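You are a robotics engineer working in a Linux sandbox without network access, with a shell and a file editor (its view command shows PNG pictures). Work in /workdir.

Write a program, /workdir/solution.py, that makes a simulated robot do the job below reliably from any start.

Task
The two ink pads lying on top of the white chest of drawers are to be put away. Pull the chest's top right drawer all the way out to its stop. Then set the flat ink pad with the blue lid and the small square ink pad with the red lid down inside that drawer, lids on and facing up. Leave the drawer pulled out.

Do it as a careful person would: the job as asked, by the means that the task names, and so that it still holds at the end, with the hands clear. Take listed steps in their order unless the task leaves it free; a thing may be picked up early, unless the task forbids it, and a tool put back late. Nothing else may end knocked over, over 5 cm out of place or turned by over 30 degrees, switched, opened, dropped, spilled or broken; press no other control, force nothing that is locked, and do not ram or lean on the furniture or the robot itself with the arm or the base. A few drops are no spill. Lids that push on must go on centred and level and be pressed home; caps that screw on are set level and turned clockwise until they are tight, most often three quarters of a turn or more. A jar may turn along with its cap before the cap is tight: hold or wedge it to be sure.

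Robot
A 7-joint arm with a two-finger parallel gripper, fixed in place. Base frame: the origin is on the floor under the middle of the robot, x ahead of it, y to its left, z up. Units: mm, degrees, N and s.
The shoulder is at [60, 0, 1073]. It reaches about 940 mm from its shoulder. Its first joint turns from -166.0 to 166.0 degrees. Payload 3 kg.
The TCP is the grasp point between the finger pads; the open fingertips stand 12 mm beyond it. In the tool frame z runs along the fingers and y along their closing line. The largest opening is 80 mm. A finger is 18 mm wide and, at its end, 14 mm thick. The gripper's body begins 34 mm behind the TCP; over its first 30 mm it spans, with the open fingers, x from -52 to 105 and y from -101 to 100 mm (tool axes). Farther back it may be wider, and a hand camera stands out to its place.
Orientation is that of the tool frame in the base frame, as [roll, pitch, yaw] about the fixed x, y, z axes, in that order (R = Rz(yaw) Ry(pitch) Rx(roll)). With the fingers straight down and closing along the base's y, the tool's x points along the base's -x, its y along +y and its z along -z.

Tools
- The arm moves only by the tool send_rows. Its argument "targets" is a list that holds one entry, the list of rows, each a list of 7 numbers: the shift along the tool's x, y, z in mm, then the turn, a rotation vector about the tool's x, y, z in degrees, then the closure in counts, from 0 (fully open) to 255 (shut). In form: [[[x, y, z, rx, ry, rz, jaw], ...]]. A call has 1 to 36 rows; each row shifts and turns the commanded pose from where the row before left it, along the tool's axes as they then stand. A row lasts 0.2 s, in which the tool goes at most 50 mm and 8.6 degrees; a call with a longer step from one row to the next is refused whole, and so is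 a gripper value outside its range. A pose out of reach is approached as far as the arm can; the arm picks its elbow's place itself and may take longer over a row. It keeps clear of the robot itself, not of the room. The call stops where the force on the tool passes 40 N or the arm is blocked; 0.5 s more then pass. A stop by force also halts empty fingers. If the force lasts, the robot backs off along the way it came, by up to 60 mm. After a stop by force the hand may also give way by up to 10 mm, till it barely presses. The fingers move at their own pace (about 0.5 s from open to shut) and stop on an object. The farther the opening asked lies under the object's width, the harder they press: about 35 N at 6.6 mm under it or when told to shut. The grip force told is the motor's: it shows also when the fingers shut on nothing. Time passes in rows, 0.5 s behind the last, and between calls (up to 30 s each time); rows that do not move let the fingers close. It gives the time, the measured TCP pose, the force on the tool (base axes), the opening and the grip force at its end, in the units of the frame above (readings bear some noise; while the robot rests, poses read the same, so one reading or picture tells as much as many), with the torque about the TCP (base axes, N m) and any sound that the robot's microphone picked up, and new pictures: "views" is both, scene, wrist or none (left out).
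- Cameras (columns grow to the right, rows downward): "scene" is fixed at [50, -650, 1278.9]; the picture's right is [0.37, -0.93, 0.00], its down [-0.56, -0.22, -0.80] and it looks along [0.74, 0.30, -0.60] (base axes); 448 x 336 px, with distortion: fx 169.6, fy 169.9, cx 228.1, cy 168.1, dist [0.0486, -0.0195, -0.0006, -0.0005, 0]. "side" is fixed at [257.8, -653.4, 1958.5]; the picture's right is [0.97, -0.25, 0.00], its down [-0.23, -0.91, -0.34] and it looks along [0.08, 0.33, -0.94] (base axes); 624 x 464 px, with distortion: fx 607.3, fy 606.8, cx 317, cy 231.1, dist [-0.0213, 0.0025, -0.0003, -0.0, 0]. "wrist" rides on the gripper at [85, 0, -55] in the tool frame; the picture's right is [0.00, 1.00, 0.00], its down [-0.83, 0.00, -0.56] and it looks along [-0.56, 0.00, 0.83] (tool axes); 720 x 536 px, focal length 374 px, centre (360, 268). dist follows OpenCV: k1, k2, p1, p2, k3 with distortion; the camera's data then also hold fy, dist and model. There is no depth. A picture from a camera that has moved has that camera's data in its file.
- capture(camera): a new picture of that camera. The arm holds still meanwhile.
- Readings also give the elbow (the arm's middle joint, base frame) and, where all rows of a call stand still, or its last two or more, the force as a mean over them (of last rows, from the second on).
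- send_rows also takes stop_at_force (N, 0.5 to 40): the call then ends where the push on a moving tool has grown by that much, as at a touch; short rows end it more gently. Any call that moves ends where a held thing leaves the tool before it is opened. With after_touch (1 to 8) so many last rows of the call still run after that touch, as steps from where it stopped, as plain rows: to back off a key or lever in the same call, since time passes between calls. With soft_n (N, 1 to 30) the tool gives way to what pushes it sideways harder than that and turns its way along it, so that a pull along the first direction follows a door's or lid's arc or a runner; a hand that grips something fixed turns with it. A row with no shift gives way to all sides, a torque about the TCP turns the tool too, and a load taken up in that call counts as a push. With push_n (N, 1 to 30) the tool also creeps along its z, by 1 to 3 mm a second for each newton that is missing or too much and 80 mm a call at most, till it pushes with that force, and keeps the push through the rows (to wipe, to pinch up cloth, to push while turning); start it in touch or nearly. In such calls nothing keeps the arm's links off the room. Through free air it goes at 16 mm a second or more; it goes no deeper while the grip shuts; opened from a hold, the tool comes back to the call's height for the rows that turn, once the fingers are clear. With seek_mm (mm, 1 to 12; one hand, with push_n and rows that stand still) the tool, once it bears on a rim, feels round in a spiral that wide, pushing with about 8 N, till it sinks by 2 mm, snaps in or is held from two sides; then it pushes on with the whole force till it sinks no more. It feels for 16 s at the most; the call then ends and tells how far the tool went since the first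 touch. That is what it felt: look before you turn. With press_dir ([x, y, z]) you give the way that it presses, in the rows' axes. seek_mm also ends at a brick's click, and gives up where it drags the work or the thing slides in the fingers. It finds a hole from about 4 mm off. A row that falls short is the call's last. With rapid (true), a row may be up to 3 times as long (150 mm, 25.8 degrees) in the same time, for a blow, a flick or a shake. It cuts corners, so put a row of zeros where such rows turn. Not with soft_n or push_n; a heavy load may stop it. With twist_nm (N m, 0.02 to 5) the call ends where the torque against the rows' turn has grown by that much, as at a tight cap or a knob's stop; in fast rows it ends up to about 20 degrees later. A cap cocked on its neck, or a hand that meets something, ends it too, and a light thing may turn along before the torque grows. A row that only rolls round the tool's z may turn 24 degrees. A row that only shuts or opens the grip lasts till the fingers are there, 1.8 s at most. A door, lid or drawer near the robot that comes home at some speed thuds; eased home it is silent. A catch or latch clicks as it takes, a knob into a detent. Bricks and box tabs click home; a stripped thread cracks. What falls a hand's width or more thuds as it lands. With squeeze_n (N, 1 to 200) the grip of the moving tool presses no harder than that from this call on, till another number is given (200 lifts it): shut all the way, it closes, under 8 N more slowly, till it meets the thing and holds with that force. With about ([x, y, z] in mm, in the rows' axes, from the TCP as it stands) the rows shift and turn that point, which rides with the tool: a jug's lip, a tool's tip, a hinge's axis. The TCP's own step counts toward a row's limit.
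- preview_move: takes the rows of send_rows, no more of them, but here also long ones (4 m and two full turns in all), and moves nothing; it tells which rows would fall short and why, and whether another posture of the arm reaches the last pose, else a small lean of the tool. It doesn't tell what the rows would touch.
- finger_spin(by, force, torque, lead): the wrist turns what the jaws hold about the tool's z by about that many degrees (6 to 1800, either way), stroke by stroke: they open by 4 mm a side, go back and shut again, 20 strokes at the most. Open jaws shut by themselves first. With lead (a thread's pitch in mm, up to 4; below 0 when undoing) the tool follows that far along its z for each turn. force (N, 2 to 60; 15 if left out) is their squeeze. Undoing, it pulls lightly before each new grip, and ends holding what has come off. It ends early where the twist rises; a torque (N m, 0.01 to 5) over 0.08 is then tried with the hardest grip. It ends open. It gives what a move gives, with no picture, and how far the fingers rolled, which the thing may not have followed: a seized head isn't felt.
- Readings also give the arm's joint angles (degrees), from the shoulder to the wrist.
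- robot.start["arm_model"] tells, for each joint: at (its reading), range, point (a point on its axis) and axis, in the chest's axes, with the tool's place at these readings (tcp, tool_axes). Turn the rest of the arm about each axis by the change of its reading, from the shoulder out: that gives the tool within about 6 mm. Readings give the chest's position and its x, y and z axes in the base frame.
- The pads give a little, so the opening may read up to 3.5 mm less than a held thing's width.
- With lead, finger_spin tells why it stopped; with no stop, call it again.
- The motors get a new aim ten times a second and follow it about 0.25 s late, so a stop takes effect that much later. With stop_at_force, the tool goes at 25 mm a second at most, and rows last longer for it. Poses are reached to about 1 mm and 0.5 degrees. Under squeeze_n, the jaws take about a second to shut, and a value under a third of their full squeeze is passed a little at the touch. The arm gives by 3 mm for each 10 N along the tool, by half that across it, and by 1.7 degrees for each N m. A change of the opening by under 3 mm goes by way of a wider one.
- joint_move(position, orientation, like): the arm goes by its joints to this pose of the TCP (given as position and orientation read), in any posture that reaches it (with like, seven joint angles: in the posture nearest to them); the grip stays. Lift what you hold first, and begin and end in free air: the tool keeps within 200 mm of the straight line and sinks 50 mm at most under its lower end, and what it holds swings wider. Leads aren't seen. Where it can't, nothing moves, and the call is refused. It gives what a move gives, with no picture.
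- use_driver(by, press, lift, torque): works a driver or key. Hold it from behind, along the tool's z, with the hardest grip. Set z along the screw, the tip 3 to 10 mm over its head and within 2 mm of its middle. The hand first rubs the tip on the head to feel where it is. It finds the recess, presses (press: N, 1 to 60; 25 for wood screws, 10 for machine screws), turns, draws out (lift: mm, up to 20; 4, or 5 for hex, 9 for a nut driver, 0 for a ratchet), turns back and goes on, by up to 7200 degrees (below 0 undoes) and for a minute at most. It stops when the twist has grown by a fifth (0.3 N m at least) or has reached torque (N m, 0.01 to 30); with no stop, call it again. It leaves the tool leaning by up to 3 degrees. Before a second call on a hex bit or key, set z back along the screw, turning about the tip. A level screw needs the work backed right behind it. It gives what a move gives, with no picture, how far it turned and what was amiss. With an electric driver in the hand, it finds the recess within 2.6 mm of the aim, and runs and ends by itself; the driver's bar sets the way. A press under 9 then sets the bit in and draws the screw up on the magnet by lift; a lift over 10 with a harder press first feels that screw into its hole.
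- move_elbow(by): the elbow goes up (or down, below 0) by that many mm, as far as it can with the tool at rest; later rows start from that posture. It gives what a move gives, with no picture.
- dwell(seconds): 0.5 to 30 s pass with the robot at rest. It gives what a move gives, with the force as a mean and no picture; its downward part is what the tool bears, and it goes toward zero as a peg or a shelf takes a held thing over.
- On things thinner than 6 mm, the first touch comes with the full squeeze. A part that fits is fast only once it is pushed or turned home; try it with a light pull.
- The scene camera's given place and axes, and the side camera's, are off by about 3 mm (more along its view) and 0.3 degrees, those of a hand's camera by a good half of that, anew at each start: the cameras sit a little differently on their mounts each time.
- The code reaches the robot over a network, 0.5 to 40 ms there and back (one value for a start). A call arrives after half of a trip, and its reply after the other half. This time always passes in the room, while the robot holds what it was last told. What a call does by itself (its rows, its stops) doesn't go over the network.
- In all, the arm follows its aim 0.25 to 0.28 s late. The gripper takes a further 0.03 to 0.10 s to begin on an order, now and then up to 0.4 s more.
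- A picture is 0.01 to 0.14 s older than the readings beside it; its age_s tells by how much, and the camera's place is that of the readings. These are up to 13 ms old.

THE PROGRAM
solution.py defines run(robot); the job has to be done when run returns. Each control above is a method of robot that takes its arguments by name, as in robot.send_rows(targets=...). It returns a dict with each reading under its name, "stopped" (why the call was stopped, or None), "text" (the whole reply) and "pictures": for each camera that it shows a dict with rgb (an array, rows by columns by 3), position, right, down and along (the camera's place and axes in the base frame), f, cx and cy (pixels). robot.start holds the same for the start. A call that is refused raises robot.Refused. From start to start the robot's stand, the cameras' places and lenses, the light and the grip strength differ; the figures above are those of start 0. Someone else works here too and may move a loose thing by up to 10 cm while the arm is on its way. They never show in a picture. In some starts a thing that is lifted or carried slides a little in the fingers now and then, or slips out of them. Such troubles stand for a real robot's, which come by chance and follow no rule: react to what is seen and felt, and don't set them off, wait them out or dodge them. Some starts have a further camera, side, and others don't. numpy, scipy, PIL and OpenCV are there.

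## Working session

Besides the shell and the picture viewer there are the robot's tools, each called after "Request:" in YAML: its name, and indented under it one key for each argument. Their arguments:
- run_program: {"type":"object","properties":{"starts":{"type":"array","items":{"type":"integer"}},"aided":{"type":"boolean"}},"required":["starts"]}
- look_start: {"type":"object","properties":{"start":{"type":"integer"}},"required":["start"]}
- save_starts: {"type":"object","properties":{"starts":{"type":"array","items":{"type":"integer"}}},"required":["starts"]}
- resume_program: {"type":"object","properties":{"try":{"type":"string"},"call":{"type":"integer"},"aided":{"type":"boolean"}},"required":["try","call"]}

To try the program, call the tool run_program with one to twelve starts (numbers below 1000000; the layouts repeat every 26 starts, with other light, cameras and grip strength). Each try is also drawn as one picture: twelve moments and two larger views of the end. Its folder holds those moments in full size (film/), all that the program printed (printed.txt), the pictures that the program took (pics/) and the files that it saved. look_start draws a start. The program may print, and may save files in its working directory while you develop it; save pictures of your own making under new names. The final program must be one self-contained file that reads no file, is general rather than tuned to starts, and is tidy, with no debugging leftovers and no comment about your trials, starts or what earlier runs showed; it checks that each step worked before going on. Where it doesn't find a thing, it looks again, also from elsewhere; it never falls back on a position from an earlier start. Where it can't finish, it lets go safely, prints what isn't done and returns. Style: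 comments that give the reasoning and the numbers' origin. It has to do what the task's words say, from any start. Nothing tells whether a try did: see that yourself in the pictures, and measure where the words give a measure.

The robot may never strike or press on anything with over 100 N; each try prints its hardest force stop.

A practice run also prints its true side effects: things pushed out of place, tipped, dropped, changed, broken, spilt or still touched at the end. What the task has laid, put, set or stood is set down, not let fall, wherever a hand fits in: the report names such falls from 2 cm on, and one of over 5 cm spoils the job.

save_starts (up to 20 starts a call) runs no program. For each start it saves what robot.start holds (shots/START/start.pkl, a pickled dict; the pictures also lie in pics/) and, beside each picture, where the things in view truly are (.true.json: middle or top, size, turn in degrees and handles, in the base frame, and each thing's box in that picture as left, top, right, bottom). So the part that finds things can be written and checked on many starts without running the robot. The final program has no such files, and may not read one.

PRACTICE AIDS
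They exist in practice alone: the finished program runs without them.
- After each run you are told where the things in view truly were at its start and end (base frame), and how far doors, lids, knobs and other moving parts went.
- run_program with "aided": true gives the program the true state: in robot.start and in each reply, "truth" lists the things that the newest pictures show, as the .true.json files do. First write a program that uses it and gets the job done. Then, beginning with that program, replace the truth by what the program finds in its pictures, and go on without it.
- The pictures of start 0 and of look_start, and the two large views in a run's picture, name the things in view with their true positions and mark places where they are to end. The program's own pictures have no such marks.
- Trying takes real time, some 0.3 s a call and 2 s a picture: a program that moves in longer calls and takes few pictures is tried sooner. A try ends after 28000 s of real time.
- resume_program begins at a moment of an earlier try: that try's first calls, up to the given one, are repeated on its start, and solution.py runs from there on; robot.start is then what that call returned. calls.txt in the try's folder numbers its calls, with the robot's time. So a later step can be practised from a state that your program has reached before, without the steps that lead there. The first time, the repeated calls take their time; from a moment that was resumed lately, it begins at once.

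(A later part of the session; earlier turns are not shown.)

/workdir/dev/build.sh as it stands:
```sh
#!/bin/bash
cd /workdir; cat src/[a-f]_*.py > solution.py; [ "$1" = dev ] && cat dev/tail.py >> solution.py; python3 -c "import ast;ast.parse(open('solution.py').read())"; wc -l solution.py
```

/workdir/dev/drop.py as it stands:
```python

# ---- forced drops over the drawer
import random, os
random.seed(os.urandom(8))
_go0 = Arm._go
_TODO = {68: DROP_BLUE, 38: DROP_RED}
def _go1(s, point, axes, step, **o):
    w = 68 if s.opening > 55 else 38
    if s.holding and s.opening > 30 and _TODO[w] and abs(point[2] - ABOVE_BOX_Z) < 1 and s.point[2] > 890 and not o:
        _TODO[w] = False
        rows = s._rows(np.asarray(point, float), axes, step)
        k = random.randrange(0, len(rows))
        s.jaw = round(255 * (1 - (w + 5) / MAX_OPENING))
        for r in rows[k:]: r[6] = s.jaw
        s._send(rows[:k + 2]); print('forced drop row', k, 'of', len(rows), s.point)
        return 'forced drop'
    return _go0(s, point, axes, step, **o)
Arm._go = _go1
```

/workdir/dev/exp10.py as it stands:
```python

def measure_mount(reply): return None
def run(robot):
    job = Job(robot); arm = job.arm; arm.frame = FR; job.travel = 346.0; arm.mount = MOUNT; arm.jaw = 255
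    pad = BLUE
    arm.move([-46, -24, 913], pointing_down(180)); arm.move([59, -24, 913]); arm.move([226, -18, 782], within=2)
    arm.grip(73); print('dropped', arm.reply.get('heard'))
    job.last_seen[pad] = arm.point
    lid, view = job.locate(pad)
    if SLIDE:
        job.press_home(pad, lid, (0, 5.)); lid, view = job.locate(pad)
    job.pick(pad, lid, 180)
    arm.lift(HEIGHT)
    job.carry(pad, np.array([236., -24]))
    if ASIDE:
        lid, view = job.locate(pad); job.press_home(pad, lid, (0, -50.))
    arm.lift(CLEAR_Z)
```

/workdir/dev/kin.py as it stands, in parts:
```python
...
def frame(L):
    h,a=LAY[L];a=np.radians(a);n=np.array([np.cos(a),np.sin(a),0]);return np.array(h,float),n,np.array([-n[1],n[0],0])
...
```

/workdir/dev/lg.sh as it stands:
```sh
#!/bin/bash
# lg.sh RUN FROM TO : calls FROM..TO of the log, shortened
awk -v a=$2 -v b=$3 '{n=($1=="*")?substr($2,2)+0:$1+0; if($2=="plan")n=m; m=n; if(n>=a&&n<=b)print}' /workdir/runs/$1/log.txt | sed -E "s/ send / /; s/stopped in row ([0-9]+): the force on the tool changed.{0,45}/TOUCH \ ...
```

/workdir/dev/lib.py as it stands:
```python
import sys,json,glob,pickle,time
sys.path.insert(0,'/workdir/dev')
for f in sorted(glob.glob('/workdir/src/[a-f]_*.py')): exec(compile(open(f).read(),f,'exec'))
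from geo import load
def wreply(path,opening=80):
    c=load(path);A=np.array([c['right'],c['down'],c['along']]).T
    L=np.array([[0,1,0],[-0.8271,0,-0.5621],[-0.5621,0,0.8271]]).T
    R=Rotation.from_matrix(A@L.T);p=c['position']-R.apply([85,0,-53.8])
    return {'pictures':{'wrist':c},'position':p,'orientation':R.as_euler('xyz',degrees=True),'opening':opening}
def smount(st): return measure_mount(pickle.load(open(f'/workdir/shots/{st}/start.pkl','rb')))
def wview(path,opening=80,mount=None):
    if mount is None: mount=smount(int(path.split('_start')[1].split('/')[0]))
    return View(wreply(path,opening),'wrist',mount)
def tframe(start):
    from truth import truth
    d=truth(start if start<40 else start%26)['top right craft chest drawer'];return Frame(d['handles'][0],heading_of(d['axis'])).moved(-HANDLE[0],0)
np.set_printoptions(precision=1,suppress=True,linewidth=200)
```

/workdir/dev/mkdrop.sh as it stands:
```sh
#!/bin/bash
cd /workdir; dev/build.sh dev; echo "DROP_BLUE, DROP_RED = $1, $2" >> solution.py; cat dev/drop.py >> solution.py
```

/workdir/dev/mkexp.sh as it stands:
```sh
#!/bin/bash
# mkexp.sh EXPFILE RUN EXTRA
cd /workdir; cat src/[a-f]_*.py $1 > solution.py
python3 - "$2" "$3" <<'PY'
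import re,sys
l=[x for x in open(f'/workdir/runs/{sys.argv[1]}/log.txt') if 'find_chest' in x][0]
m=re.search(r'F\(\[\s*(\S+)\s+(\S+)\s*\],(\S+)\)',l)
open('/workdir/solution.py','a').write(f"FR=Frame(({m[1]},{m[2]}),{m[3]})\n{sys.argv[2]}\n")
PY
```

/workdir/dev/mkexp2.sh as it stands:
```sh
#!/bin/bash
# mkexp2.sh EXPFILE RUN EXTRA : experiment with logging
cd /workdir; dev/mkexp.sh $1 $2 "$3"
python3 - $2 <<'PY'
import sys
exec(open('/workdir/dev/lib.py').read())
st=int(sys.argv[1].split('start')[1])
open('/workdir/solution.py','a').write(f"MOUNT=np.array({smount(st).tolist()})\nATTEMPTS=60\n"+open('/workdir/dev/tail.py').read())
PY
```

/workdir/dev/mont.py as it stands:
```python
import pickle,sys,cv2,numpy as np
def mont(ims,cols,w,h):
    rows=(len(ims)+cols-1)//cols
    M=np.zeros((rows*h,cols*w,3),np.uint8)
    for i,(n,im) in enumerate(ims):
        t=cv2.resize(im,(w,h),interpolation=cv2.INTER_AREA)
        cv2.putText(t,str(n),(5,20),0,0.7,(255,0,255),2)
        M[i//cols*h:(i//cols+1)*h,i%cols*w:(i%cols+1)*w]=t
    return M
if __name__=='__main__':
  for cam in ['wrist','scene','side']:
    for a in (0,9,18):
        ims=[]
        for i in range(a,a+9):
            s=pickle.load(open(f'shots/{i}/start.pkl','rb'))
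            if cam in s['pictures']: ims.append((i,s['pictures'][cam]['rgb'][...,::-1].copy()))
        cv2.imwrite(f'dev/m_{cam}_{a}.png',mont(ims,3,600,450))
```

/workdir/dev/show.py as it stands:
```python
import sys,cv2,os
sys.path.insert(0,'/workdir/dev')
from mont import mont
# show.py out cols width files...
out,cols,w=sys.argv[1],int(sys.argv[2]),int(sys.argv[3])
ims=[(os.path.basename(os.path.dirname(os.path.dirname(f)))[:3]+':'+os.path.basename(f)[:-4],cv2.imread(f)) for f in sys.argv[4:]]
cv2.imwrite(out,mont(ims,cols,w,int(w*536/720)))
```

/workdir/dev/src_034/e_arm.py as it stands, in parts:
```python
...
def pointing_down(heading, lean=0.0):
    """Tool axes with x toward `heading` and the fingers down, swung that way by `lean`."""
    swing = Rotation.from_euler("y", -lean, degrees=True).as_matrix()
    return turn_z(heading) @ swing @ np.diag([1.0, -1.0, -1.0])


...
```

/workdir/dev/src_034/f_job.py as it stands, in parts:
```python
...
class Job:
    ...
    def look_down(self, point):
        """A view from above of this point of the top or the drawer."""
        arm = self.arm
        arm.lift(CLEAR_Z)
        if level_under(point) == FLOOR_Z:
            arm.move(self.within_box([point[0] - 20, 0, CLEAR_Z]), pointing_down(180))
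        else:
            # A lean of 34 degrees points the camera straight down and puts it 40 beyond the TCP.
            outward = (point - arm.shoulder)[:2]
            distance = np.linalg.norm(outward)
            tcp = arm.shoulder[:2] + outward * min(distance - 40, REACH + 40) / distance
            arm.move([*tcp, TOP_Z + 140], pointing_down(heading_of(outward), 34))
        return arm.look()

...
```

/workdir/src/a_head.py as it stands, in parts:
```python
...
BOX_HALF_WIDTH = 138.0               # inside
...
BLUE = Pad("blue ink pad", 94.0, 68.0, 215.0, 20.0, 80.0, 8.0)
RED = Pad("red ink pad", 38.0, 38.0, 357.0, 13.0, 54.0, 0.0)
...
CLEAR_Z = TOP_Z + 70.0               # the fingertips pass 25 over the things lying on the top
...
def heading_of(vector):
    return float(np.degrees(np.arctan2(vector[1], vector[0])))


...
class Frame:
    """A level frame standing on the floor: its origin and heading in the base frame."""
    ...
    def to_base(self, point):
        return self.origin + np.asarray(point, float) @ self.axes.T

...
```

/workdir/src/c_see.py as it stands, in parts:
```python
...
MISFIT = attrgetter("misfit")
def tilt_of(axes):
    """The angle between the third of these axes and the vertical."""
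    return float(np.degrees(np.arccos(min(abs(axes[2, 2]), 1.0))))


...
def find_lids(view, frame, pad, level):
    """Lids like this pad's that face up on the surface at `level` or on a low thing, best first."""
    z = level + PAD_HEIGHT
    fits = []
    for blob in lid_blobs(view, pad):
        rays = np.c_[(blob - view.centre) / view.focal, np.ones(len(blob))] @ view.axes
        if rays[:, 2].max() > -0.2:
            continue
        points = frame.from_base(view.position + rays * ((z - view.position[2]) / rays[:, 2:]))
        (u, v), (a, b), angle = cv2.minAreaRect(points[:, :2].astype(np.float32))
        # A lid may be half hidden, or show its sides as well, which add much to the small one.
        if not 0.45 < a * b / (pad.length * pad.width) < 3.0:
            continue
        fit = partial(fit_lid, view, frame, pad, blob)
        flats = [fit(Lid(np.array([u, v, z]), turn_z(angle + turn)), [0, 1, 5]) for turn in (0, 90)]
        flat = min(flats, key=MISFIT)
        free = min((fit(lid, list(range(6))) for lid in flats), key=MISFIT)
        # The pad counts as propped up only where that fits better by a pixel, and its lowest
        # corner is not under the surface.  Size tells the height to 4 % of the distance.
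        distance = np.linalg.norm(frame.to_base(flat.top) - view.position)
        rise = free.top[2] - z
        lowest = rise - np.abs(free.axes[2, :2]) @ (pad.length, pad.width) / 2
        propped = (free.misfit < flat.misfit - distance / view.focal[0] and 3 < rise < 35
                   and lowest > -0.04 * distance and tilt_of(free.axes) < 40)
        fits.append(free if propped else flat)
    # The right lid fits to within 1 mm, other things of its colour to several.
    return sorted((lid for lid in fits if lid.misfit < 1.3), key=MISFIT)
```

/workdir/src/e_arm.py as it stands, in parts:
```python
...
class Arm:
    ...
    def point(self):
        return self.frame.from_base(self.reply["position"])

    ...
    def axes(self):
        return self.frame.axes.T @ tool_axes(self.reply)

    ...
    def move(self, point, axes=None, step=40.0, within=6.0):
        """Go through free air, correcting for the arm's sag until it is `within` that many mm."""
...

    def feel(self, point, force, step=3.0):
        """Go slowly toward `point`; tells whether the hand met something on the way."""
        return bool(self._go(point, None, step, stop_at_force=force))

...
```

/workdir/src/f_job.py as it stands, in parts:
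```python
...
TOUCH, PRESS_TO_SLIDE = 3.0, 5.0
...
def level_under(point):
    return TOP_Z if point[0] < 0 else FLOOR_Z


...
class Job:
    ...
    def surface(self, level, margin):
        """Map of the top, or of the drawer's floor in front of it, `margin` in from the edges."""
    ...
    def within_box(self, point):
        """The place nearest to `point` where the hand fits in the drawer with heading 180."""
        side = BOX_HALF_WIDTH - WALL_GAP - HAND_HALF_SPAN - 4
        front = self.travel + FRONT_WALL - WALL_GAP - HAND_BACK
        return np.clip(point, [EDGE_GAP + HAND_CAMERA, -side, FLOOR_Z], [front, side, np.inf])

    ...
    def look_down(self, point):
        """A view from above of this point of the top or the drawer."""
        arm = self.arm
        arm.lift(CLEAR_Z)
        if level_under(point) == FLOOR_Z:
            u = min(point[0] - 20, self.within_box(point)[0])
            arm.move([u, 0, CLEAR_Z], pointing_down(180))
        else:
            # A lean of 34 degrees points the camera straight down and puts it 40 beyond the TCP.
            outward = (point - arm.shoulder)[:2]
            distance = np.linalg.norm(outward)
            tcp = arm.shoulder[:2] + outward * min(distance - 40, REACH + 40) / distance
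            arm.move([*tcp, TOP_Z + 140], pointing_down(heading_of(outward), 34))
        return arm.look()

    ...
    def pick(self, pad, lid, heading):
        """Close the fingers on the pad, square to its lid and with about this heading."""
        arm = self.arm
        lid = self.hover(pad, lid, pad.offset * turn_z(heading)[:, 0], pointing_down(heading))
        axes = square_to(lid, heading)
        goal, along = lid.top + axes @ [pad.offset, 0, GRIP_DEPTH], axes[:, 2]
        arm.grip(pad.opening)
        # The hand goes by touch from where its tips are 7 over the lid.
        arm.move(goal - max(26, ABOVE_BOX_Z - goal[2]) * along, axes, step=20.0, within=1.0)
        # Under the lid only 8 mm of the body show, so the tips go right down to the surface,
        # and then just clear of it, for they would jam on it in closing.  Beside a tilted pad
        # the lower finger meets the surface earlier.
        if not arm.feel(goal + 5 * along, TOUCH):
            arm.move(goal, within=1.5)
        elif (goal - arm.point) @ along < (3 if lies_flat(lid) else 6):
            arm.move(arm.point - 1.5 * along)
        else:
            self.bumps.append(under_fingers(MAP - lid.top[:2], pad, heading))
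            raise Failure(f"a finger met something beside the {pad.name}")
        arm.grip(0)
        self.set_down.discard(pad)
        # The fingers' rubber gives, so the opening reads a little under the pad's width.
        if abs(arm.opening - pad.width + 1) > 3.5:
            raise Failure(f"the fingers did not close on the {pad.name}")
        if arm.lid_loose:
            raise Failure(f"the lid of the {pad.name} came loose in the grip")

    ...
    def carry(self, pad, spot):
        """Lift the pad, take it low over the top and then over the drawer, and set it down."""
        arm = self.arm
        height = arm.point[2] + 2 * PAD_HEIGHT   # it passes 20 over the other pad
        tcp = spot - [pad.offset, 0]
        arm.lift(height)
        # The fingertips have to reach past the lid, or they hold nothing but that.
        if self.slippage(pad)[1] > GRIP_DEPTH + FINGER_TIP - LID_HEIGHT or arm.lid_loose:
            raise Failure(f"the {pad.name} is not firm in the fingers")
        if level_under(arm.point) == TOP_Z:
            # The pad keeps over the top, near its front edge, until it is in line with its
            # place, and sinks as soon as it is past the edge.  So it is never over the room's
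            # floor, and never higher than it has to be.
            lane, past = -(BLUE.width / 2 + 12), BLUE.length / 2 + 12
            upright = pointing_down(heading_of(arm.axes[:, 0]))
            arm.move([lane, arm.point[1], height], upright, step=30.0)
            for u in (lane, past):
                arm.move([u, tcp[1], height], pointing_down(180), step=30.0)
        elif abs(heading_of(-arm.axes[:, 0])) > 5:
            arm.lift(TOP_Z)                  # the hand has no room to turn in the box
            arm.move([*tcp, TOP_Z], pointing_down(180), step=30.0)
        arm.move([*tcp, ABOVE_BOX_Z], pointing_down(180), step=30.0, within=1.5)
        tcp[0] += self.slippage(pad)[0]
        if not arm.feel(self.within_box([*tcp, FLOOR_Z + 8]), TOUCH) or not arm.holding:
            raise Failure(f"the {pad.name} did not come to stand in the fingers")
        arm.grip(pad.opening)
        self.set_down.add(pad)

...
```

Request:
resume_program:
  try: "041_start4"
  call: 53
  aided: true

```text
start 4: the program ran to its end; ended at 178 s after 51 calls; force stops 0; side effects: none; picture: runs/043_start4/film.png
truly, at the start (base frame, mm): top right craft chest drawer middle [490.0, -680.0, 735.0], slid to 0.0 (shut 0.0, open 343.0); blue ink pad middle [681.0, -341.0, 867.0], turned -135.0 degrees; red ink cube middle [488.0, -530.0, 867.0], turned -135.0 degrees; red ink cube lid middle [488.0, -530.0, 874.0], turned -135.0 degrees; blue ink pad lid middle [681.0, -341.0, 874.0], turned -135.0 degrees; bundle of envelopes middle [629.0, -516.0, 867.0], turned -131.0 degrees; kitchen scale tare button middle [352.0, -690.0, 879.0], slid to -0.0 (shut 0.0, open 2.0)
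truly, at the end (base frame, mm): top right craft chest drawer middle [248.0, -437.0, 735.0], slid to 342.8 (shut 0.0, open 343.0); blue ink pad middle [261.0, -349.0, 707.0], turned -46.0 degrees; top right craft chest drawer inside top [288.0, -477.0, 699.0], turned -135.0 degrees; red ink cube middle [488.0, -530.0, 867.0], turned -135.0 degrees; blue ink pad lid middle [261.0, -349.0, 713.0], turned -46.0 degrees; pink ink pad lid middle [321.0, -423.0, 713.0], turned -132.0 degrees; pink ink pad middle [321.0, -423.0, 707.0], turned -132.0 degrees; orange ink pad lid middle [235.0, -509.0, 713.0], turned -138.0 degrees; orange ink pad middle [235.0, -509.0, 707.0], turned -138.0 degrees; brown ink pad lid middle [392.0, -494.0, 713.0], turned -135.0 degrees; brown ink pad middle [392.0, -494.0, 707.0], turned -135.0 degrees; purple ink pad lid middle [306.0, -580.0, 713.0], turned -132.0 degrees; red ink cube lid middle [488.0, -530.0, 874.0], turned -135.0 degrees; kitchen scale tare button middle [352.0, -690.0, 879.0], slid to -0.0 (shut 0.0, open 2.0); kitchen scale middle [453.0, -707.0, 869.0], turned -132.0 degrees; bundle of envelopes middle [629.0, -516.0, 867.0], turned -131.0 degrees
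truly, parts that move: top right craft chest drawer slides from 0 (shut) to 343 (open) mm: 0 at the start, 0 to 343 on the way, 342.8 at the end; kitchen scale tare button slides from 0 (shut) to 2 (open) mm: -0 at the start, -0 to -0 on the way, -0 at the end; top left craft chest drawer slides from 0 (shut) to 343 (open) mm: 0 at the start, 0 to 0 on the way, 0 at the end; spray bottle trigger turns from 0 (shut) to 20 (open) degrees: -0 at the start, -0 to -0 on the way, -0 at the end; second left craft chest drawer slides from 0 (shut) to 343 (open) mm: 0 at the start, 0 to 0 on the way, 0 at the end; second right craft chest drawer slides from 0 (shut) to 343 (open) mm: 0 at the start, 0 to 0 on the way, 0 at the end
dropped None
```

```bash
cd /workdir && sed -i 's/\[226, -18, 782\]/[226, -18, DROP_Z]/; s/arm.grip(73)/arm.grip(78)/' dev/exp10.py && dev/mkexp2.sh dev/exp10.py 041_start4 "SLIDE, HEIGHT, ASIDE, DROP_Z = False, 730, False, 805"
```

```text
(no output)
```

Request:
resume_program:
  try: "041_start4"
  call: 53
  aided: true

```text
start 4: the program ran to its end; ended at 142 s after 26 calls; force stops 1, the hardest at 40 N; side effects: ink blue was dropped, not set down; blue ink pad was let fall 8 cm into its place; picture: runs/044_start4/film.png
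truly, at the start (base frame, mm): top right craft chest drawer middle [490.0, -680.0, 735.0], slid to 0.0 (shut 0.0, open 343.0); blue ink pad middle [681.0, -341.0, 867.0], turned -135.0 degrees; red ink cube middle [488.0, -530.0, 867.0], turned -135.0 degrees; red ink cube lid middle [488.0, -530.0, 874.0], turned -135.0 degrees; blue ink pad lid middle [681.0, -341.0, 874.0], turned -135.0 degrees; bundle of envelopes middle [629.0, -516.0, 867.0], turned -131.0 degrees; kitchen scale tare button middle [352.0, -690.0, 879.0], slid to -0.0 (shut 0.0, open 2.0)
truly, at the end (base frame, mm): top right craft chest drawer middle [248.0, -437.0, 735.0], slid to 342.8 (shut 0.0, open 343.0); blue ink pad middle [227.0, -383.0, 707.0], turned -45.0 degrees; top right craft chest drawer inside top [288.0, -477.0, 699.0], turned -135.0 degrees; red ink cube middle [488.0, -530.0, 867.0], turned -135.0 degrees; blue ink pad lid middle [227.0, -383.0, 713.0], turned -45.0 degrees; pink ink pad lid middle [321.0, -423.0, 713.0], turned -132.0 degrees; pink ink pad middle [321.0, -423.0, 707.0], turned -132.0 degrees; orange ink pad lid middle [235.0, -509.0, 713.0], turned -138.0 degrees; orange ink pad middle [235.0, -509.0, 707.0], turned -138.0 degrees; brown ink pad lid middle [392.0, -494.0, 713.0], turned -135.0 degrees; brown ink pad middle [392.0, -494.0, 707.0], turned -135.0 degrees; purple ink pad lid middle [306.0, -580.0, 713.0], turned -132.0 degrees; red ink cube lid middle [488.0, -530.0, 874.0], turned -135.0 degrees; kitchen scale tare button middle [352.0, -690.0, 879.0], slid to -0.0 (shut 0.0, open 2.0); kitchen scale middle [453.0, -707.0, 869.0], turned -132.0 degrees; bundle of envelopes middle [629.0, -516.0, 867.0], turned -131.0 degrees
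truly, parts that move: top right craft chest drawer slides from 0 (shut) to 343 (open) mm: 0 at the start, 0 to 343 on the way, 342.8 at the end; kitchen scale tare button slides from 0 (shut) to 2 (open) mm: -0 at the start, -0 to -0 on the way, -0 at the end; top left craft chest drawer slides from 0 (shut) to 343 (open) mm: 0 at the start, 0 to 0 on the way, 0 at the end; spray bottle trigger turns from 0 (shut) to 20 (open) degrees: -0 at the start, -0 to -0 on the way, -0 at the end; second left craft chest drawer slides from 0 (shut) to 343 (open) mm: 0 at the start, 0 to 0 on the way, 0 at the end; second right craft chest drawer slides from 0 (shut) to 343 (open) mm: 0 at the start, 0 to 0 on the way, 0 at the end
dropped thud
```

```bash
cd /workdir && S='s/ q\[[^]]*\] e\[[^]]*\]//; s/\[(red|env|blue lid)[^]]*\][^]]*\]//g; s/; the commanded.*one//'; dev/lg.sh 044_start4 4 30 "$S"
```

```text
4 1 t109.7 p[225.4 -17. 804.1] F[-0.2, -0.1, -1.0] op 67.7 [blue [234.4 -16.8 797. ] y180 t0]   
5 1 t110.9 p[225.4 -17. 804.1] F[-0.3, 0.0, -0.6] op 78.5 thud [blue [234.4 -15.3 707. ] y180 t0]   
6 6 t112.7 p[223.8 -16.5 931.3] F[0.2, -0.2, -1.5] op 78.5 [blue [234.4 -15.3 707. ] y180 t0]    
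7 1 t113.4 p[223.6 -17. 931.7] F[-0.4, 0.2, 0.6] op 78.5 [blue [234.4 -15.3 707. ] y180 t0]    
8 1 t114.2 p[206.8 0.6 929.4] F[0.0, -0.2, 0.2] op 78.5 [blue [234.4 -15.3 707. ] y180 t0]   
9 1 look t114.9 p[205.8 0.1 929.3] F[-0.4, 1.1, 0.7] op 78.5 [blue [234.4 -15.3 707. ] y180 t0]   
* @9 locate( blu) -> (Lid([235.6 -15.9 719. ],179.9,tilt 0.0) )
10 1 t116.0 p[227.7 -16.3 930. ] F[0.9, -0.3, -0.6] op 78.5 [blue [234.4 -15.3 707. ] y180 t0]    
11 4 t117.3 p[227. -16.3 779.1] F[-0.5, 0.0, -0.2] op 78.5 [blue [234.4 -15.3 707. ] y180 t0]   
12 1 look t118.1 p[227.1 -16.1 779. ] F[-0.1, 0.5, -0.3] op 78.5 [blue [234.4 -15.3 707. ] y180 t0]   
* @12 hover( blu Lid([235.6 -15.9 719. ],179.9,tilt 0.0) [-8. 0. 0.] ) -> Lid([235.7 -15.7 719. ],179.7,tilt 0.0)
13 1 t119.1 p[227.1 -16.1 779. ] F[-0.9, -0.8, 0.2] op 78.5 [blue [234.4 -15.3 707. ] y180 t0]   
14 1 t119.8 p[227.8 -15.7 781. ] F[0.7, 0.5, 0.0] op 78.5 [blue [234.4 -15.3 707. ] y180 t0]   
15 1 t120.6 p[227.7 -15.5 780. ] F[0.0, 0.4, 0.6] op 78.5 [blue [234.4 -15.3 707. ] y180 t0]   
16 25 {'stop_at_force': 3.0} t126.1 p[228. -15.2 711.7] F[0.5, -0.4, -0.4] op 78.5 stopped in row 25: the force on the tool passed its limit at 40 N (the readings are from a [blue [233.7 -16.1 707. ] y180 t0]   
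17 1 t126.9 p[228. -14.9 713.1] F[-0.2, -0.2, 0.0] op 78.5 [blue [233.7 -16.1 707. ] y180 t0]   
18 1 t128.4 p[228.2 -15.1 713.8] F[0.4, -0.5, 0.0] op 67.5 [blue [234.4 -15.3 708. ] y180 t0]   
* @18 pick( blu Lid([235.6 -15.9 719. ],179.9,tilt 0.0) 180) -> None
19 1 t129.1 p[228. -14.1 730.3] F[0.1, -0.5, -0.8] op 67.5 [blue [233.7 -14.6 724. ] y180 t0]   
20 2 t130.1 p[228.9 -13.7 769.8] F[1.0, 0.4, -0.8] op 67.5 [blue [234.4 -13.9 763. ] y180 t0]   
21 1 look t130.8 p[228.9 -13.5 769.4] F[0.6, 0.3, -0.8] op 67.5 [blue [234.4 -13.9 763. ] y180 t0]   
* @21 slippage( blu) -> [0.9 0.4]
22 1 t131.7 p[228.4 -24.5 780.2] F[0.1, 0.2, 0.3] op 67.5 [blue [233.7 -24.5 774. ] y180 t0]   
23 1 look t132.4 p[228.3 -24.5 780. ] F[-0.3, -1.2, -0.7] op 67.5 [blue [233.7 -24.5 774. ] y180 t0]   
* @23 slippage( blu) -> [1.1 0.5]
24 25 {'stop_at_force': 3.0} t138.1 p[227.2 -24.5 712.9] F[0.5, 0.2, -0.2] op 67.5 TOUCH 25 blue [233.7 -24.5 707. ] y180 t0]   
25 1 t139.0 p[227.2 -24.5 712.9] F[0.8, -0.7, -0.3] op 80.2 [blue [233.7 -24.5 707. ] y180 t0]   
* @25 carry( blu [236. -24.]) -> None
26 9 t141.5 p[226.8 -25.7 929.9] F[-0.6, -0.1, -0.2] op 80.2 [blue [233.7 -24.5 707. ] y180 t0]    
```

```bash
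cd /workdir && grep -m1 "^16" runs/044_start4/calls.txt | cut -c1-200; sed -i 's/def feel(self, point, force, step=3.0)/def feel(self, point, force, step=2.0)/' src/e_arm.py && sed -i 's/^    arm.lift(HEIGHT)/    arm.lift(HEIGHT - 40)/' dev/exp10.py && dev/mkexp2.sh dev/exp10.py 041_start4 "SLIDE, HEIGHT, ASIDE, DROP_Z = False, 930, False, 805"
```

```text
16 31.1 s send_rows
```

Request:
resume_program:
  try: "041_start4"
  call: 53
  aided: true

```text
start 4: the program ran to its end; ended at 148 s after 25 calls; force stops 0; side effects: ink blue was dropped, not set down; blue ink pad was let fall 8 cm into its place; picture: runs/045_start4/film.png
truly, at the start (base frame, mm): top right craft chest drawer middle [490.0, -680.0, 735.0], slid to 0.0 (shut 0.0, open 343.0); blue ink pad middle [681.0, -341.0, 867.0], turned -135.0 degrees; red ink cube middle [488.0, -530.0, 867.0], turned -135.0 degrees; red ink cube lid middle [488.0, -530.0, 874.0], turned -135.0 degrees; blue ink pad lid middle [681.0, -341.0, 874.0], turned -135.0 degrees; bundle of envelopes middle [629.0, -516.0, 867.0], turned -131.0 degrees; kitchen scale tare button middle [352.0, -690.0, 879.0], slid to -0.0 (shut 0.0, open 2.0)
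truly, at the end (base frame, mm): top right craft chest drawer middle [248.0, -437.0, 735.0], slid to 342.8 (shut 0.0, open 343.0); blue ink pad middle [223.0, -388.0, 707.0], turned -45.0 degrees; top right craft chest drawer inside top [288.0, -477.0, 699.0], turned -135.0 degrees; red ink cube middle [488.0, -530.0, 867.0], turned -135.0 degrees; blue ink pad lid middle [223.0, -388.0, 713.0], turned -45.0 degrees; pink ink pad lid middle [321.0, -423.0, 713.0], turned -132.0 degrees; pink ink pad middle [321.0, -423.0, 707.0], turned -132.0 degrees; orange ink pad lid middle [235.0, -509.0, 713.0], turned -138.0 degrees; orange ink pad middle [235.0, -509.0, 707.0], turned -138.0 degrees; brown ink pad lid middle [392.0, -494.0, 713.0], turned -135.0 degrees; brown ink pad middle [392.0, -494.0, 707.0], turned -135.0 degrees; purple ink pad lid middle [306.0, -580.0, 713.0], turned -132.0 degrees; red ink cube lid middle [488.0, -530.0, 874.0], turned -135.0 degrees; kitchen scale tare button middle [352.0, -690.0, 879.0], slid to -0.0 (shut 0.0, open 2.0); kitchen scale middle [453.0, -707.0, 869.0], turned -132.0 degrees; bundle of envelopes middle [629.0, -516.0, 867.0], turned -131.0 degrees
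truly, parts that move: top right craft chest drawer slides from 0 (shut) to 343 (open) mm: 0 at the start, 0 to 343 on the way, 342.8 at the end; kitchen scale tare button slides from 0 (shut) to 2 (open) mm: -0 at the start, -0 to -0 on the way, -0 at the end; top left craft chest drawer slides from 0 (shut) to 343 (open) mm: 0 at the start, 0 to 0 on the way, 0 at the end; spray bottle trigger turns from 0 (shut) to 20 (open) degrees: -0 at the start, -0 to -0 on the way, -0 at the end; second left craft chest drawer slides from 0 (shut) to 343 (open) mm: 0 at the start, 0 to 0 on the way, 0 at the end; second right craft chest drawer slides from 0 (shut) to 343 (open) mm: 0 at the start, 0 to 0 on the way, 0 at the end
dropped thud
```

```bash
cd /workdir && for r in 035 036 037 038; do echo == $r; tail -n 3 runs/${r}_start100/printed.txt | cut -c1-220; grep -E "AGAIN *=" runs/${r}_start100/solution.py; grep -E '^\*.*(locate|pick|carry)' runs/${r}_start100/log.txt | cut -c1-130; done; S='s/ q\[[^]]*\] e\[[^]]*\]//; s/\[(red|env|blue lid)[^]]*\][^]]*\]//g; s/; the commanded.*one//'; dev/lg.sh 045_start4 14 30 "$S"
```

```text
== 035
dropped! z829.7 F [-0.4, 0.6, 0.6] op 79.5   [215.2  18.8 707. ] y-90.0 t0 [215.2  18.8 713. ] y-90.0 t0
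AGAIN=0
* @5 locate( red) -> (Lid([ -53.1 -104.3  880. ],-179.9,tilt 0.0) )
* @13 pick( red Lid([ -53.1 -104.3  880. ],-179.9,tilt 0.0) 180) -> None
* @22 locate( red) -> (Lid([217.7  19.4 719. ],90.0,tilt 0.0) )
== 036
  File "solution.py", line 854, in choose_spot
    raise Failure(f"there is no free place for the {pad.name} in the drawer")
<run_path>.Failure: there is no free place for the red ink pad in the drawer
AGAIN=1
* @5 locate( red) -> (Lid([ -53.1 -104.3  880. ],-179.9,tilt 0.0) )
* @12 pick( red Lid([ -53.1 -104.3  880. ],-179.9,tilt 0.0) 180) -> None
* @22 locate( red) -> (Lid([214.   18.5 719. ],90.0,tilt 0.0) )
== 037
  File "solution.py", line 985, in pick
    raise Failure(f"a finger met something beside the {pad.name}")
<run_path>.Failure: a finger met something beside the red ink pad
AGAIN=1
* @5 locate( red) -> (Lid([ -53.  -104.2  880. ],90.3,tilt 0.0) )
* @13 pick( red Lid([ -53.  -104.2  880. ],90.3,tilt 0.0) 180) -> None
* @23 locate( red) -> (Lid([214.2  51.5 719. ],91.4,tilt 0.0) )
* @29 pick( red Lid([214.2  51.5 719. ],91.4,tilt 0.0) 180) !! a finger met something beside the red ink pad
== 038
dropped! z831.5 F [-0.2, -0.7, -1.0] op 41.7   [212.2   9.7 707. ] y-90.0 t0 [212.2   9.7 713. ] y-90.0 t0
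end! z931.1 F [1.0, 0.2, -1.2] op 53.5   [211.2  21.7 707. ] y-90.0 t0 [211.2  21.7 713. ] y-90.0 t0
AGAIN=1
* @5 locate( red) -> (Lid([ -53.1 -104.2  880. ],-179.8,tilt 0.0) )
* @12 pick( red Lid([ -53.1 -104.2  880. ],-179.8,tilt 0.0) 180) -> None
* @22 locate( red) -> (Lid([214.1  10.7 719. ],179.8,tilt 0.0) )
* @30 pick( red Lid([214.1  10.7 719. ],179.8,tilt 0.0) 180) -> None
* @39 carry( red [214.  22.]) -> None
14 1 t120.0 p[227.7 -16.3 780.6] F[0.3, 0.2, 0.0] op 78.5 [blue [233.7 -16.1 707. ] y180 t0]   
15 36 {'stop_at_force': 3.0} t127.8 p[228.4 -15. 711.5] F[0.7, -0.4, 0.7] op 78.4 TOUCH 36 blue [233.7 -16.1 707. ] y180 t0]   
16 1 t128.6 p[229. -15.5 713. ] F[0.1, -0.7, 0.5] op 78.5 [blue [233.7 -16.1 707. ] y180 t0]   
17 1 t130.0 p[228.9 -15.4 713.3] F[-0.3, -0.3, 0.0] op 67.4 [blue [234.4 -15.3 707. ] y180 t0]   
* @17 pick( blu Lid([235.9 -16.1 719. ],179.8,tilt 0.0) 180) -> None
18 8 t132.2 p[227.5 -14.2 891.3] F[0.0, -0.4, -1.0] op 67.5 [blue [233. -13.9 885. ] y180 t0]   
19 2 t133.1 p[227.7 -13.9 930.8] F[0.7, 0.3, -0.3] op 67.5 [blue [233. -13.9 924. ] y180 t1]   
20 1 look t133.9 p[227.8 -13.7 930.4] F[-0.2, 0.4, -0.6] op 67.5 [blue [233. -13.9 924. ] y180 t1]   
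* @20 slippage( blu) -> [2.4 1.2]
21 6 t135.7 p[228.3 -24.1 779.6] F[0.6, 0.3, -0.6] op 67.5 [blue [233.7 -24.5 773. ] y180 t0]   
22 1 look t136.5 p[228.4 -24.3 779.4] F[-0.3, -1.3, 0.0] op 67.5 [blue [233.7 -24.5 773. ] y180 t0]   
* @22 slippage( blu) -> [1.9 0.9]
23 36 {'stop_at_force': 3.0} t144.2 p[227.7 -24.4 713.4] F[0.9, 0.1, -0.1] op 67.5 TOUCH 35 blue [233. -23.8 707. ] y180 t0]   
24 1 t145.2 p[227.7 -24.5 713.3] F[-1.2, 0.0, -0.5] op 79.7 [blue [233. -18.2 707. ] y180 t0]   
* @24 carry( blu [236. -24.]) -> None
25 9 t147.5 p[230.4 -23.5 930.3] F[1.1, 1.0, -0.4] op 79.7 [blue [233. -18.2 707. ] y180 t0]    
```

```bash
cd /workdir && python3 - <<'E'
def sub(p, a, b):
    s=open(p).read(); assert s.count(a)==1, (p, a, s.count(a)); open(p,'w').write(s.replace(a,b))
F='src/f_job.py'
sub('src/e_arm.py',"def feel(self, point, force, step=2.0)","def feel(self, point, force, step=3.0)")
sub(F,'''        # the lower finger meets the surface earlier.
        if not arm.feel(goal + 5 * along, TOUCH):''','''        # the lower finger meets the surface earlier.  Bare tips touch hard, so they go slowly.
        if not arm.feel(goal + 5 * along, TOUCH, step=2.0):''')
a=open(F).read(); i=a.index("            # The pad keeps over the top, near"); j=a.index("        elif abs(heading_of(-arm.axes")
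a=a[:i]+'''            # The pad keeps over the top, near its front edge, until it is wholly between the
            # drawer's sides, and sinks as soon as it is past the edge.  So it is never over the
            # room's floor, and never higher than it has to be.
            lane, past = -(BLUE.width / 2 + 12), BLUE.length / 2 + 12
            gate = BOX_HALF_WIDTH - past
            upright = pointing_down(heading_of(arm.axes[:, 0]))
            arm.move([lane, arm.point[1], height], upright, step=30.0)
            for u, v in ((lane, np.clip(arm.point[1], -gate, gate)), (past, tcp[1])):
                arm.move([u, v, height], pointing_down(180), step=30.0)
'''+a[j:]
open(F,'w').write(a)
E
cat > dev/t10.py <<'E'
exec(open('/workdir/dev/lib.py').read())
import re
def frame_of(run):
    l=[x for x in open(f'/workdir/runs/{run}/log.txt') if 'find_chest' in x][0]
    m=re.search(r'F\(\[\s*(\S+)\s+(\S+)\s*\],(\S+)\)',l); return Frame((float(m[1]),float(m[2])),float(m[3]))
import os
for run in sys.argv[1:]:
    if not os.path.exists(f'/workdir/runs/{run}/log.txt'): continue
    try: fr=frame_of(run)
    except Exception: continue
    looks=[l for l in open(f'/workdir/runs/{run}/log.txt') if "'views': 'wrist'" in l]
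    pics=sorted(glob.glob(f'/workdir/runs/{run}/pics/*_wrist.png'))[1:]
    if len(pics)!=len(looks): print(run,len(pics),len(looks)); continue
    mount=measure_mount(wreply(f'/workdir/runs/{run}/pics/000_wrist.png',80.2))
    for l,p in zip(looks,pics):
        op=float(re.search(r' op (\S+)',l)[1])
        if op<75: continue
        for pad,k in((BLUE,'blue'),(RED,'red')):
            m=re.search(r'\['+k+r' lid \[([^]]*)\] y(\S+) t(\d+)',l)
            if not m: continue
            t=np.array(m[1].split(),float)+[0,0,6]; level=level_under(t)
            if t[2]<level+23 or t[2]>level+60 or int(m[3])>45: continue
            view=wview(p,op,mount)
            d=np.linalg.norm(fr.to_base(t)-view.position)
            if d>290: continue
            lids=[x for x in find_lids(view,fr,pad,level) if np.linalg.norm(x.top[:2]-t[:2])<40]
            print(run,l.split()[0],k,t,'t',m[3],f'd{d:.0f}','->',(lids[0].top-t,round(tilt_of(lids[0].axes)),round(lids[0].misfit,2)) if lids else None)
E
python3 dev/t10.py $(ls runs | grep -E '^0(1[0-9]|2[0-3]|4[01])_') 2>&1 | sed 's/array//; s/np.float64//' | tee dev/o1.txt | cut -c1-120
```

```text
041_start10 58 blue [211.  -21.9 730. ] t 13 d270 -> (([ 1.6, -0.4,  2.3]), 18, (0.2))
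041_start10 64 blue [211.  -21.9 730. ] t 13 d135 -> (([ 2.5, -0.5, -0.1]), 16, (0.43))
041_start10 135 red [ 59.2  23.8 739. ] t 0 d254 -> (([-2.7, -1.5,  4.2]), 9, (0.2))
041_start10 140 red [ 59.2  23.8 739. ] t 0 d271 -> (([ 9.1, -0.6,  2.2]), 40, (0.21))
041_start10 146 red [ 59.2  23.8 739. ] t 0 d136 -> (([ 0.5, -0.2,  1.4]), 3, (0.19))
041_start11 102 blue [ 98.8 -22.9 739. ] t 0 d263 -> (([ 0.9, -0.2,  1.1]), 3, (0.32))
041_start11 108 blue [ 98.8 -22.9 739. ] t 0 d139 -> (([-1.9, -0.4,  0.7]), 3, (0.43))
041_start11 122 blue [103.  -21.5 739. ] t 0 d269 -> (([0.4, 0.5, 3.4]), 4, (0.32))
041_start11 127 blue [103.  -21.5 739. ] t 0 d140 -> (([-2. , -0.3,  0.7]), 2, (0.45))
041_start11 137 blue [102.3 -20.8 739. ] t 0 d267 -> (([0.4, 0.5, 3.4]), 5, (0.32))
041_start11 143 blue [102.3 -20.8 739. ] t 0 d140 -> (([-2.2, -0.1,  0.7]), 3, (0.47))
041_start4 60 blue [199.1 -15.3 732. ] t 16 d271 -> (([ 3.2, -0.4, -0.4]), 19, (0.31))
041_start4 66 blue [199.1 -15.3 732. ] t 16 d135 -> (([ 2.7, -0.2, -0.7]), 18, (0.4))
041_start4 118 red [ 67.6  18.8 739. ] t 0 d255 -> (([ 1.5, -1.5,  7. ]), 16, (0.22))
041_start4 124 red [ 67.6  18.8 739. ] t 0 d271 -> (([-0.6, -1.3,  7.5]), 11, (0.21))
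041_start4 130 red [ 67.6  18.8 739. ] t 0 d136 -> (([ 0.2, -0.6,  2.1]), 5, (0.17))
041_start8 55 blue [ -36.1 -248.1  886. ] t 9 d240 -> (([ 3. , -0.6,  1.3]), 12, (0.24))
041_start8 59 blue [ -36.1 -248.1  886. ] t 9 d140 -> (([ 1.7, -1.7,  1.1]), 11, (0.31))
041_start8 145 red [ 48.9  47.4 739. ] t 0 d260 -> (([ 0.7, -0.6,  0.7]), 3, (0.28))
041_start8 151 red [ 48.9  47.4 739. ] t 0 d282 -> None
041_start8 155 red [ 48.9  47.4 739. ] t 0 d280 -> None
```

```bash
cd /workdir && python3 - <<'E'
def sub(p, a, b):
    s=open(p).read(); assert s.count(a)==1, (p, a, s.count(a)); open(p,'w').write(s.replace(a,b))
C='src/c_see.py'
sub(C,'''        free = min((fit(lid, list(range(6))) for lid in flats), key=MISFIT)
        # The pad counts as propped up only where that fits better by a pixel, and its lowest
        # corner is not under the surface.  Size tells the height to 4 % of the distance.
        distance = np.linalg.norm(frame.to_base(flat.top) - view.position)
''','''        raised = fit(flat, [0, 1, 2, 5])
        tilted = min((fit(lid, list(range(6))) for lid in flats), key=MISFIT)
        distance = np.linalg.norm(frame.to_base(flat.top) - view.position)
        pixel = distance / view.focal[0]
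        # A silhouette tells little of a small lid's tilt, so a tilt has to fit clearly better.
        free = tilted if tilted.misfit < raised.misfit - pixel / 4 else raised
        if DEBUG: print('    flat %.2f raised %.2f tilted %.2f px' % (flat.misfit/pixel, raised.misfit/pixel, tilted.misfit/pixel), tilt_of(tilted.axes))
        # The pad counts as propped up only where that fits better by a pixel, and its lowest
        # corner is not under the surface.  Size tells the height to 4 % of the distance.
''')
sub(C,"free.misfit < flat.misfit - distance / view.focal[0] and","free.misfit < flat.misfit - pixel and")
E
sed -i 's/^import re$/import re; DEBUG=True/' dev/t10.py; python3 dev/t10.py $(ls runs | grep -E '^041_') 2>&1 | sed 's/array//; s/np.float64//' | cut -c1-120
```

```text
    flat 2.05 raised 1.70 tilted 0.26 px 18.016419285603458
041_start10 58 blue [211.  -21.9 730. ] t 13 d270 -> (([ 1.6, -0.4,  2.3]), 18, (0.2))
    flat 8.71 raised 8.03 tilted 1.10 px 16.293945891796188
041_start10 64 blue [211.  -21.9 730. ] t 13 d135 -> (([ 2.5, -0.5, -0.1]), 16, (0.43))
    flat 2.88 raised 0.36 tilted 0.27 px 9.372044355268622
041_start10 135 red [ 59.2  23.8 739. ] t 0 d254 -> (([-1.1, -1.1,  3.6]), 0, (0.26))
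    flat 2.73 raised 2.41 tilted 0.27 px 39.984139103663914
041_start10 140 red [ 59.2  23.8 739. ] t 0 d271 -> (([ 9.1, -0.6,  2.2]), 40, (0.21))
    flat 8.75 raised 0.50 tilted 0.45 px 2.5188533153336494
    flat 10.63 raised 3.39 tilted 1.43 px 40.88215882257762
041_start10 146 red [ 59.2  23.8 739. ] t 0 d136 -> (([ 0.2, -0.2,  0.5]), 0, (0.22))
    flat 4.62 raised 0.55 tilted 0.42 px 2.518038558262881
041_start11 102 blue [ 98.8 -22.9 739. ] t 0 d263 -> (([ 0.8,  0.1, -0.1]), 0, (0.42))
    flat 14.56 raised 13.39 tilted 1.02 px 2.6820962547409684
041_start11 108 blue [ 98.8 -22.9 739. ] t 0 d139 -> (([-1.9, -0.4,  0.7]), 3, (0.43))
    flat 4.47 raised 0.58 tilted 0.41 px 4.4383399070190555
041_start11 122 blue [103.  -21.5 739. ] t 0 d269 -> (([ 0.4,  0.3, -0.2]), 0, (0.45))
    flat 14.67 raised 13.45 tilted 1.05 px 2.492938880634242
041_start11 127 blue [103.  -21.5 739. ] t 0 d140 -> (([-2. , -0.3,  0.7]), 2, (0.45))
    flat 4.51 raised 0.55 tilted 0.41 px 4.527420935482559
041_start11 137 blue [102.3 -20.8 739. ] t 0 d267 -> (([ 0.5,  0.3, -0.3]), 0, (0.42))
    flat 14.49 raised 13.38 tilted 1.11 px 2.8362240529837863
041_start11 143 blue [102.3 -20.8 739. ] t 0 d140 -> (([-2.2, -0.1,  0.7]), 3, (0.47))
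    flat 2.59 raised 2.05 tilted 0.41 px 18.50835915841161
041_start4 60 blue [199.1 -15.3 732. ] t 16 d271 -> (([ 3.2, -0.4, -0.4]), 19, (0.31))
    flat 8.26 raised 5.70 tilted 1.01 px 18.0784540292662
041_start4 66 blue [199.1 -15.3 732. ] t 16 d135 -> (([ 2.7, -0.2, -0.7]), 18, (0.4))
    flat 2.86 raised 0.37 tilted 0.30 px 15.844575361649431
041_start4 118 red [ 67.6  18.8 739. ] t 0 d255 -> (([ 0.2, -0.7,  3.7]), 0, (0.27))
    flat 2.54 raised 0.39 tilted 0.27 px 10.54889882224588
041_start4 124 red [ 67.6  18.8 739. ] t 0 d271 -> (([-0. , -0.6,  3.2]), 0, (0.31))
    flat 8.45 raised 0.58 tilted 0.41 px 4.741755541848122
041_start4 130 red [ 67.6  18.8 739. ] t 0 d136 -> (([-0.2, -0.6,  0.4]), 0, (0.25))
    flat 1.72 raised 1.08 tilted 0.37 px 11.826971056595394
041_start8 55 blue [ -36.1 -248.1  886. ] t 9 d240 -> (([ 3. , -0.6,  1.3]), 12, (0.24))
    flat 5.22 raised 4.54 tilted 0.80 px 10.607039256236277
041_start8 59 blue [ -36.1 -248.1  886. ] t 9 d140 -> (([ 1.7, -1.7,  1.1]), 11, (0.31))
    flat 2.42 raised 0.38 tilted 0.38 px 2.8530897521280085
041_start8 145 red [ 48.9  47.4 739. ] t 0 d260 -> (([ 1.1, -0.6,  0.8]), 0, (0.29))
041_start8 151 red [ 48.9  47.4 739. ] t 0 d282 -> None
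041_start8 155 red [ 48.9  47.4 739. ] t 0 d280 -> None
```

```bash
cd /workdir && python3 - <<'E'
def sub(p, a, b):
    s=open(p).read(); assert s.count(a)==1, (p, a, s.count(a)); open(p,'w').write(s.replace(a,b))
C='src/c_see.py'
s=open(C).read(); i=s.index("        flat = min(flats, key=MISFIT)"); j=s.index("        distance = np.linalg.norm(frame.to_base(flat.top)")
s=s[:i]+'''        flat = min(flats, key=MISFIT)
        raised, tilted = (min((fit(lid, changes) for lid in flats), key=MISFIT)
                          for changes in ([0, 1, 2, 5], list(range(6))))
'''+s[j:]
s='\n'.join(l for l in s.split('\n') if 'DEBUG' not in l); open(C,'w').write(s)
import glob
out=[]
for run,n in (('041_start8','151'),('041_start8','145'),('041_start10','140'),('041_start10','146')):
    looks=[l.split()[0] for l in open(f'runs/{run}/log.txt') if "'views': 'wrist'" in l]
    out.append(sorted(glob.glob(f'runs/{run}/pics/*_wrist.png'))[1:][looks.index(n)])
import os; os.system('python3 dev/show.py dev/v.png 2 640 '+' '.join(out))
E
sed -n '/^def find_lids/,$p' src/c_see.py | tail -22
```

```text
        if not 0.45 < a * b / (pad.length * pad.width) < 3.0:
            continue
        fit = partial(fit_lid, view, frame, pad, blob)
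        flats = [fit(Lid(np.array([u, v, z]), turn_z(angle + turn)), [0, 1, 5]) for turn in (0, 90)]
        flat = min(flats, key=MISFIT)
        raised, tilted = (min((fit(lid, changes) for lid in flats), key=MISFIT)
                          for changes in ([0, 1, 2, 5], list(range(6))))
        distance = np.linalg.norm(frame.to_base(flat.top) - view.position)
        pixel = distance / view.focal[0]
        # A silhouette tells little of a small lid's tilt, so a tilt has to fit clearly better.
        free = tilted if tilted.misfit < raised.misfit - pixel / 4 else raised
        # The pad counts as propped up only where that fits better by a pixel, and its lowest
        # corner is not under the surface.  Size tells the height to 4 % of the distance.
        rise = free.top[2] - z
        lowest = rise - np.abs(free.axes[2, :2]) @ (pad.length, pad.width) / 2
        propped = (free.misfit < flat.misfit - pixel and 3 < rise < 35
                   and lowest > -0.04 * distance and tilt_of(free.axes) < 40)
        fits.append(free if propped else flat)
    # The right lid fits to within 1 mm, other things of its colour to several.
    return sorted((lid for lid in fits if lid.misfit < 1.3), key=MISFIT)
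```

View /workdir/dev/v.png

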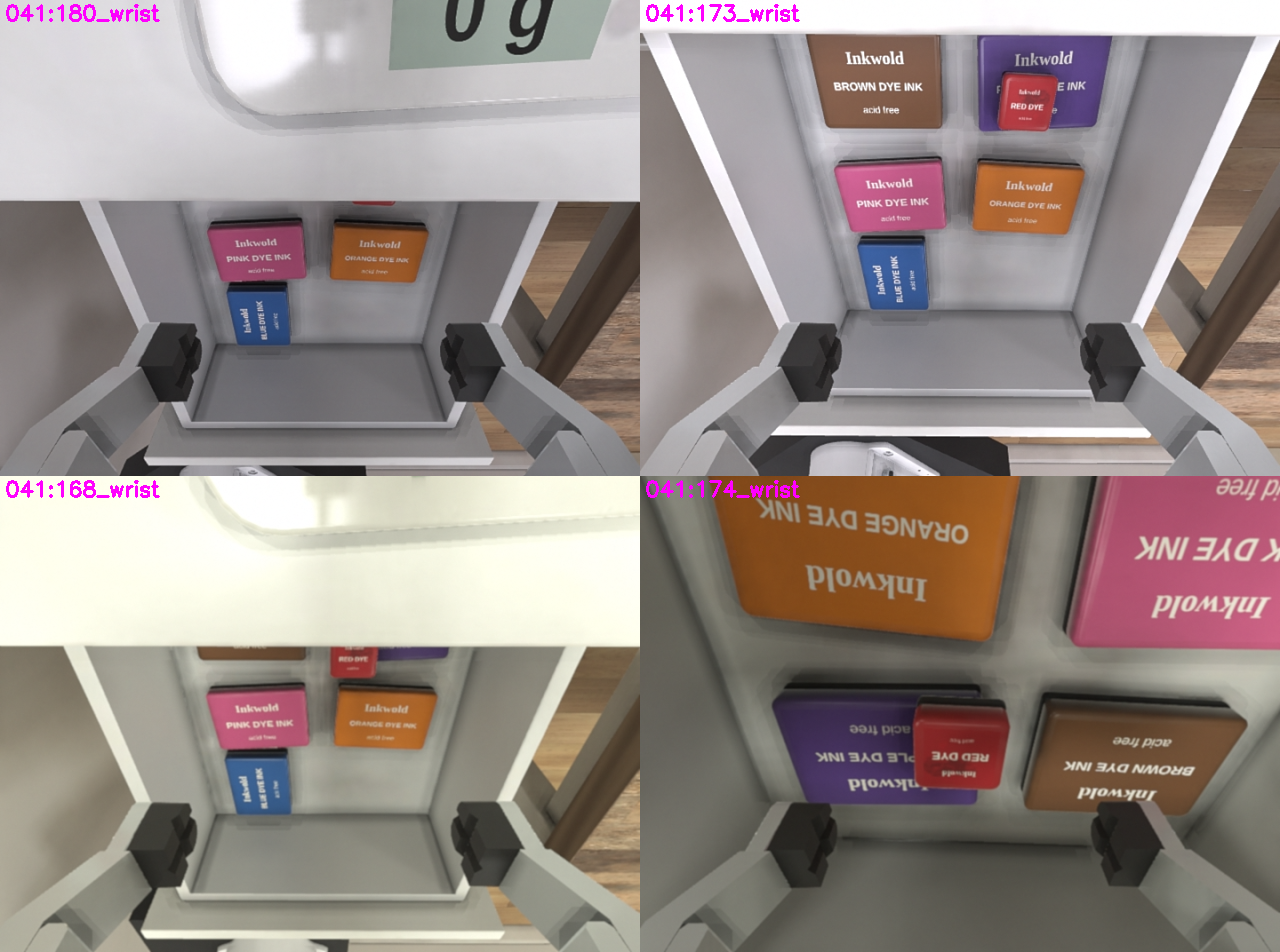

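```bash
cd /workdir && python3 - <<'E'
def sub(p, a, b):
    s=open(p).read(); assert s.count(a)==1, (p, a, s.count(a)); open(p,'w').write(s.replace(a,b))
sub('src/f_job.py','''            u = min(point[0] - 20, self.within_box(point)[0])
            arm.move([u, 0, CLEAR_Z], pointing_down(180))
''','''            arm.move(self.within_box([point[0] - 20, 0, CLEAR_Z]), pointing_down(180))
''')
E
sed -i 's/k = random.randrange(0, len(rows))/k = random.randrange(1, len(rows) - 2)/' dev/drop.py; dev/mkdrop.sh True True
```

```text
1234 solution.py
```

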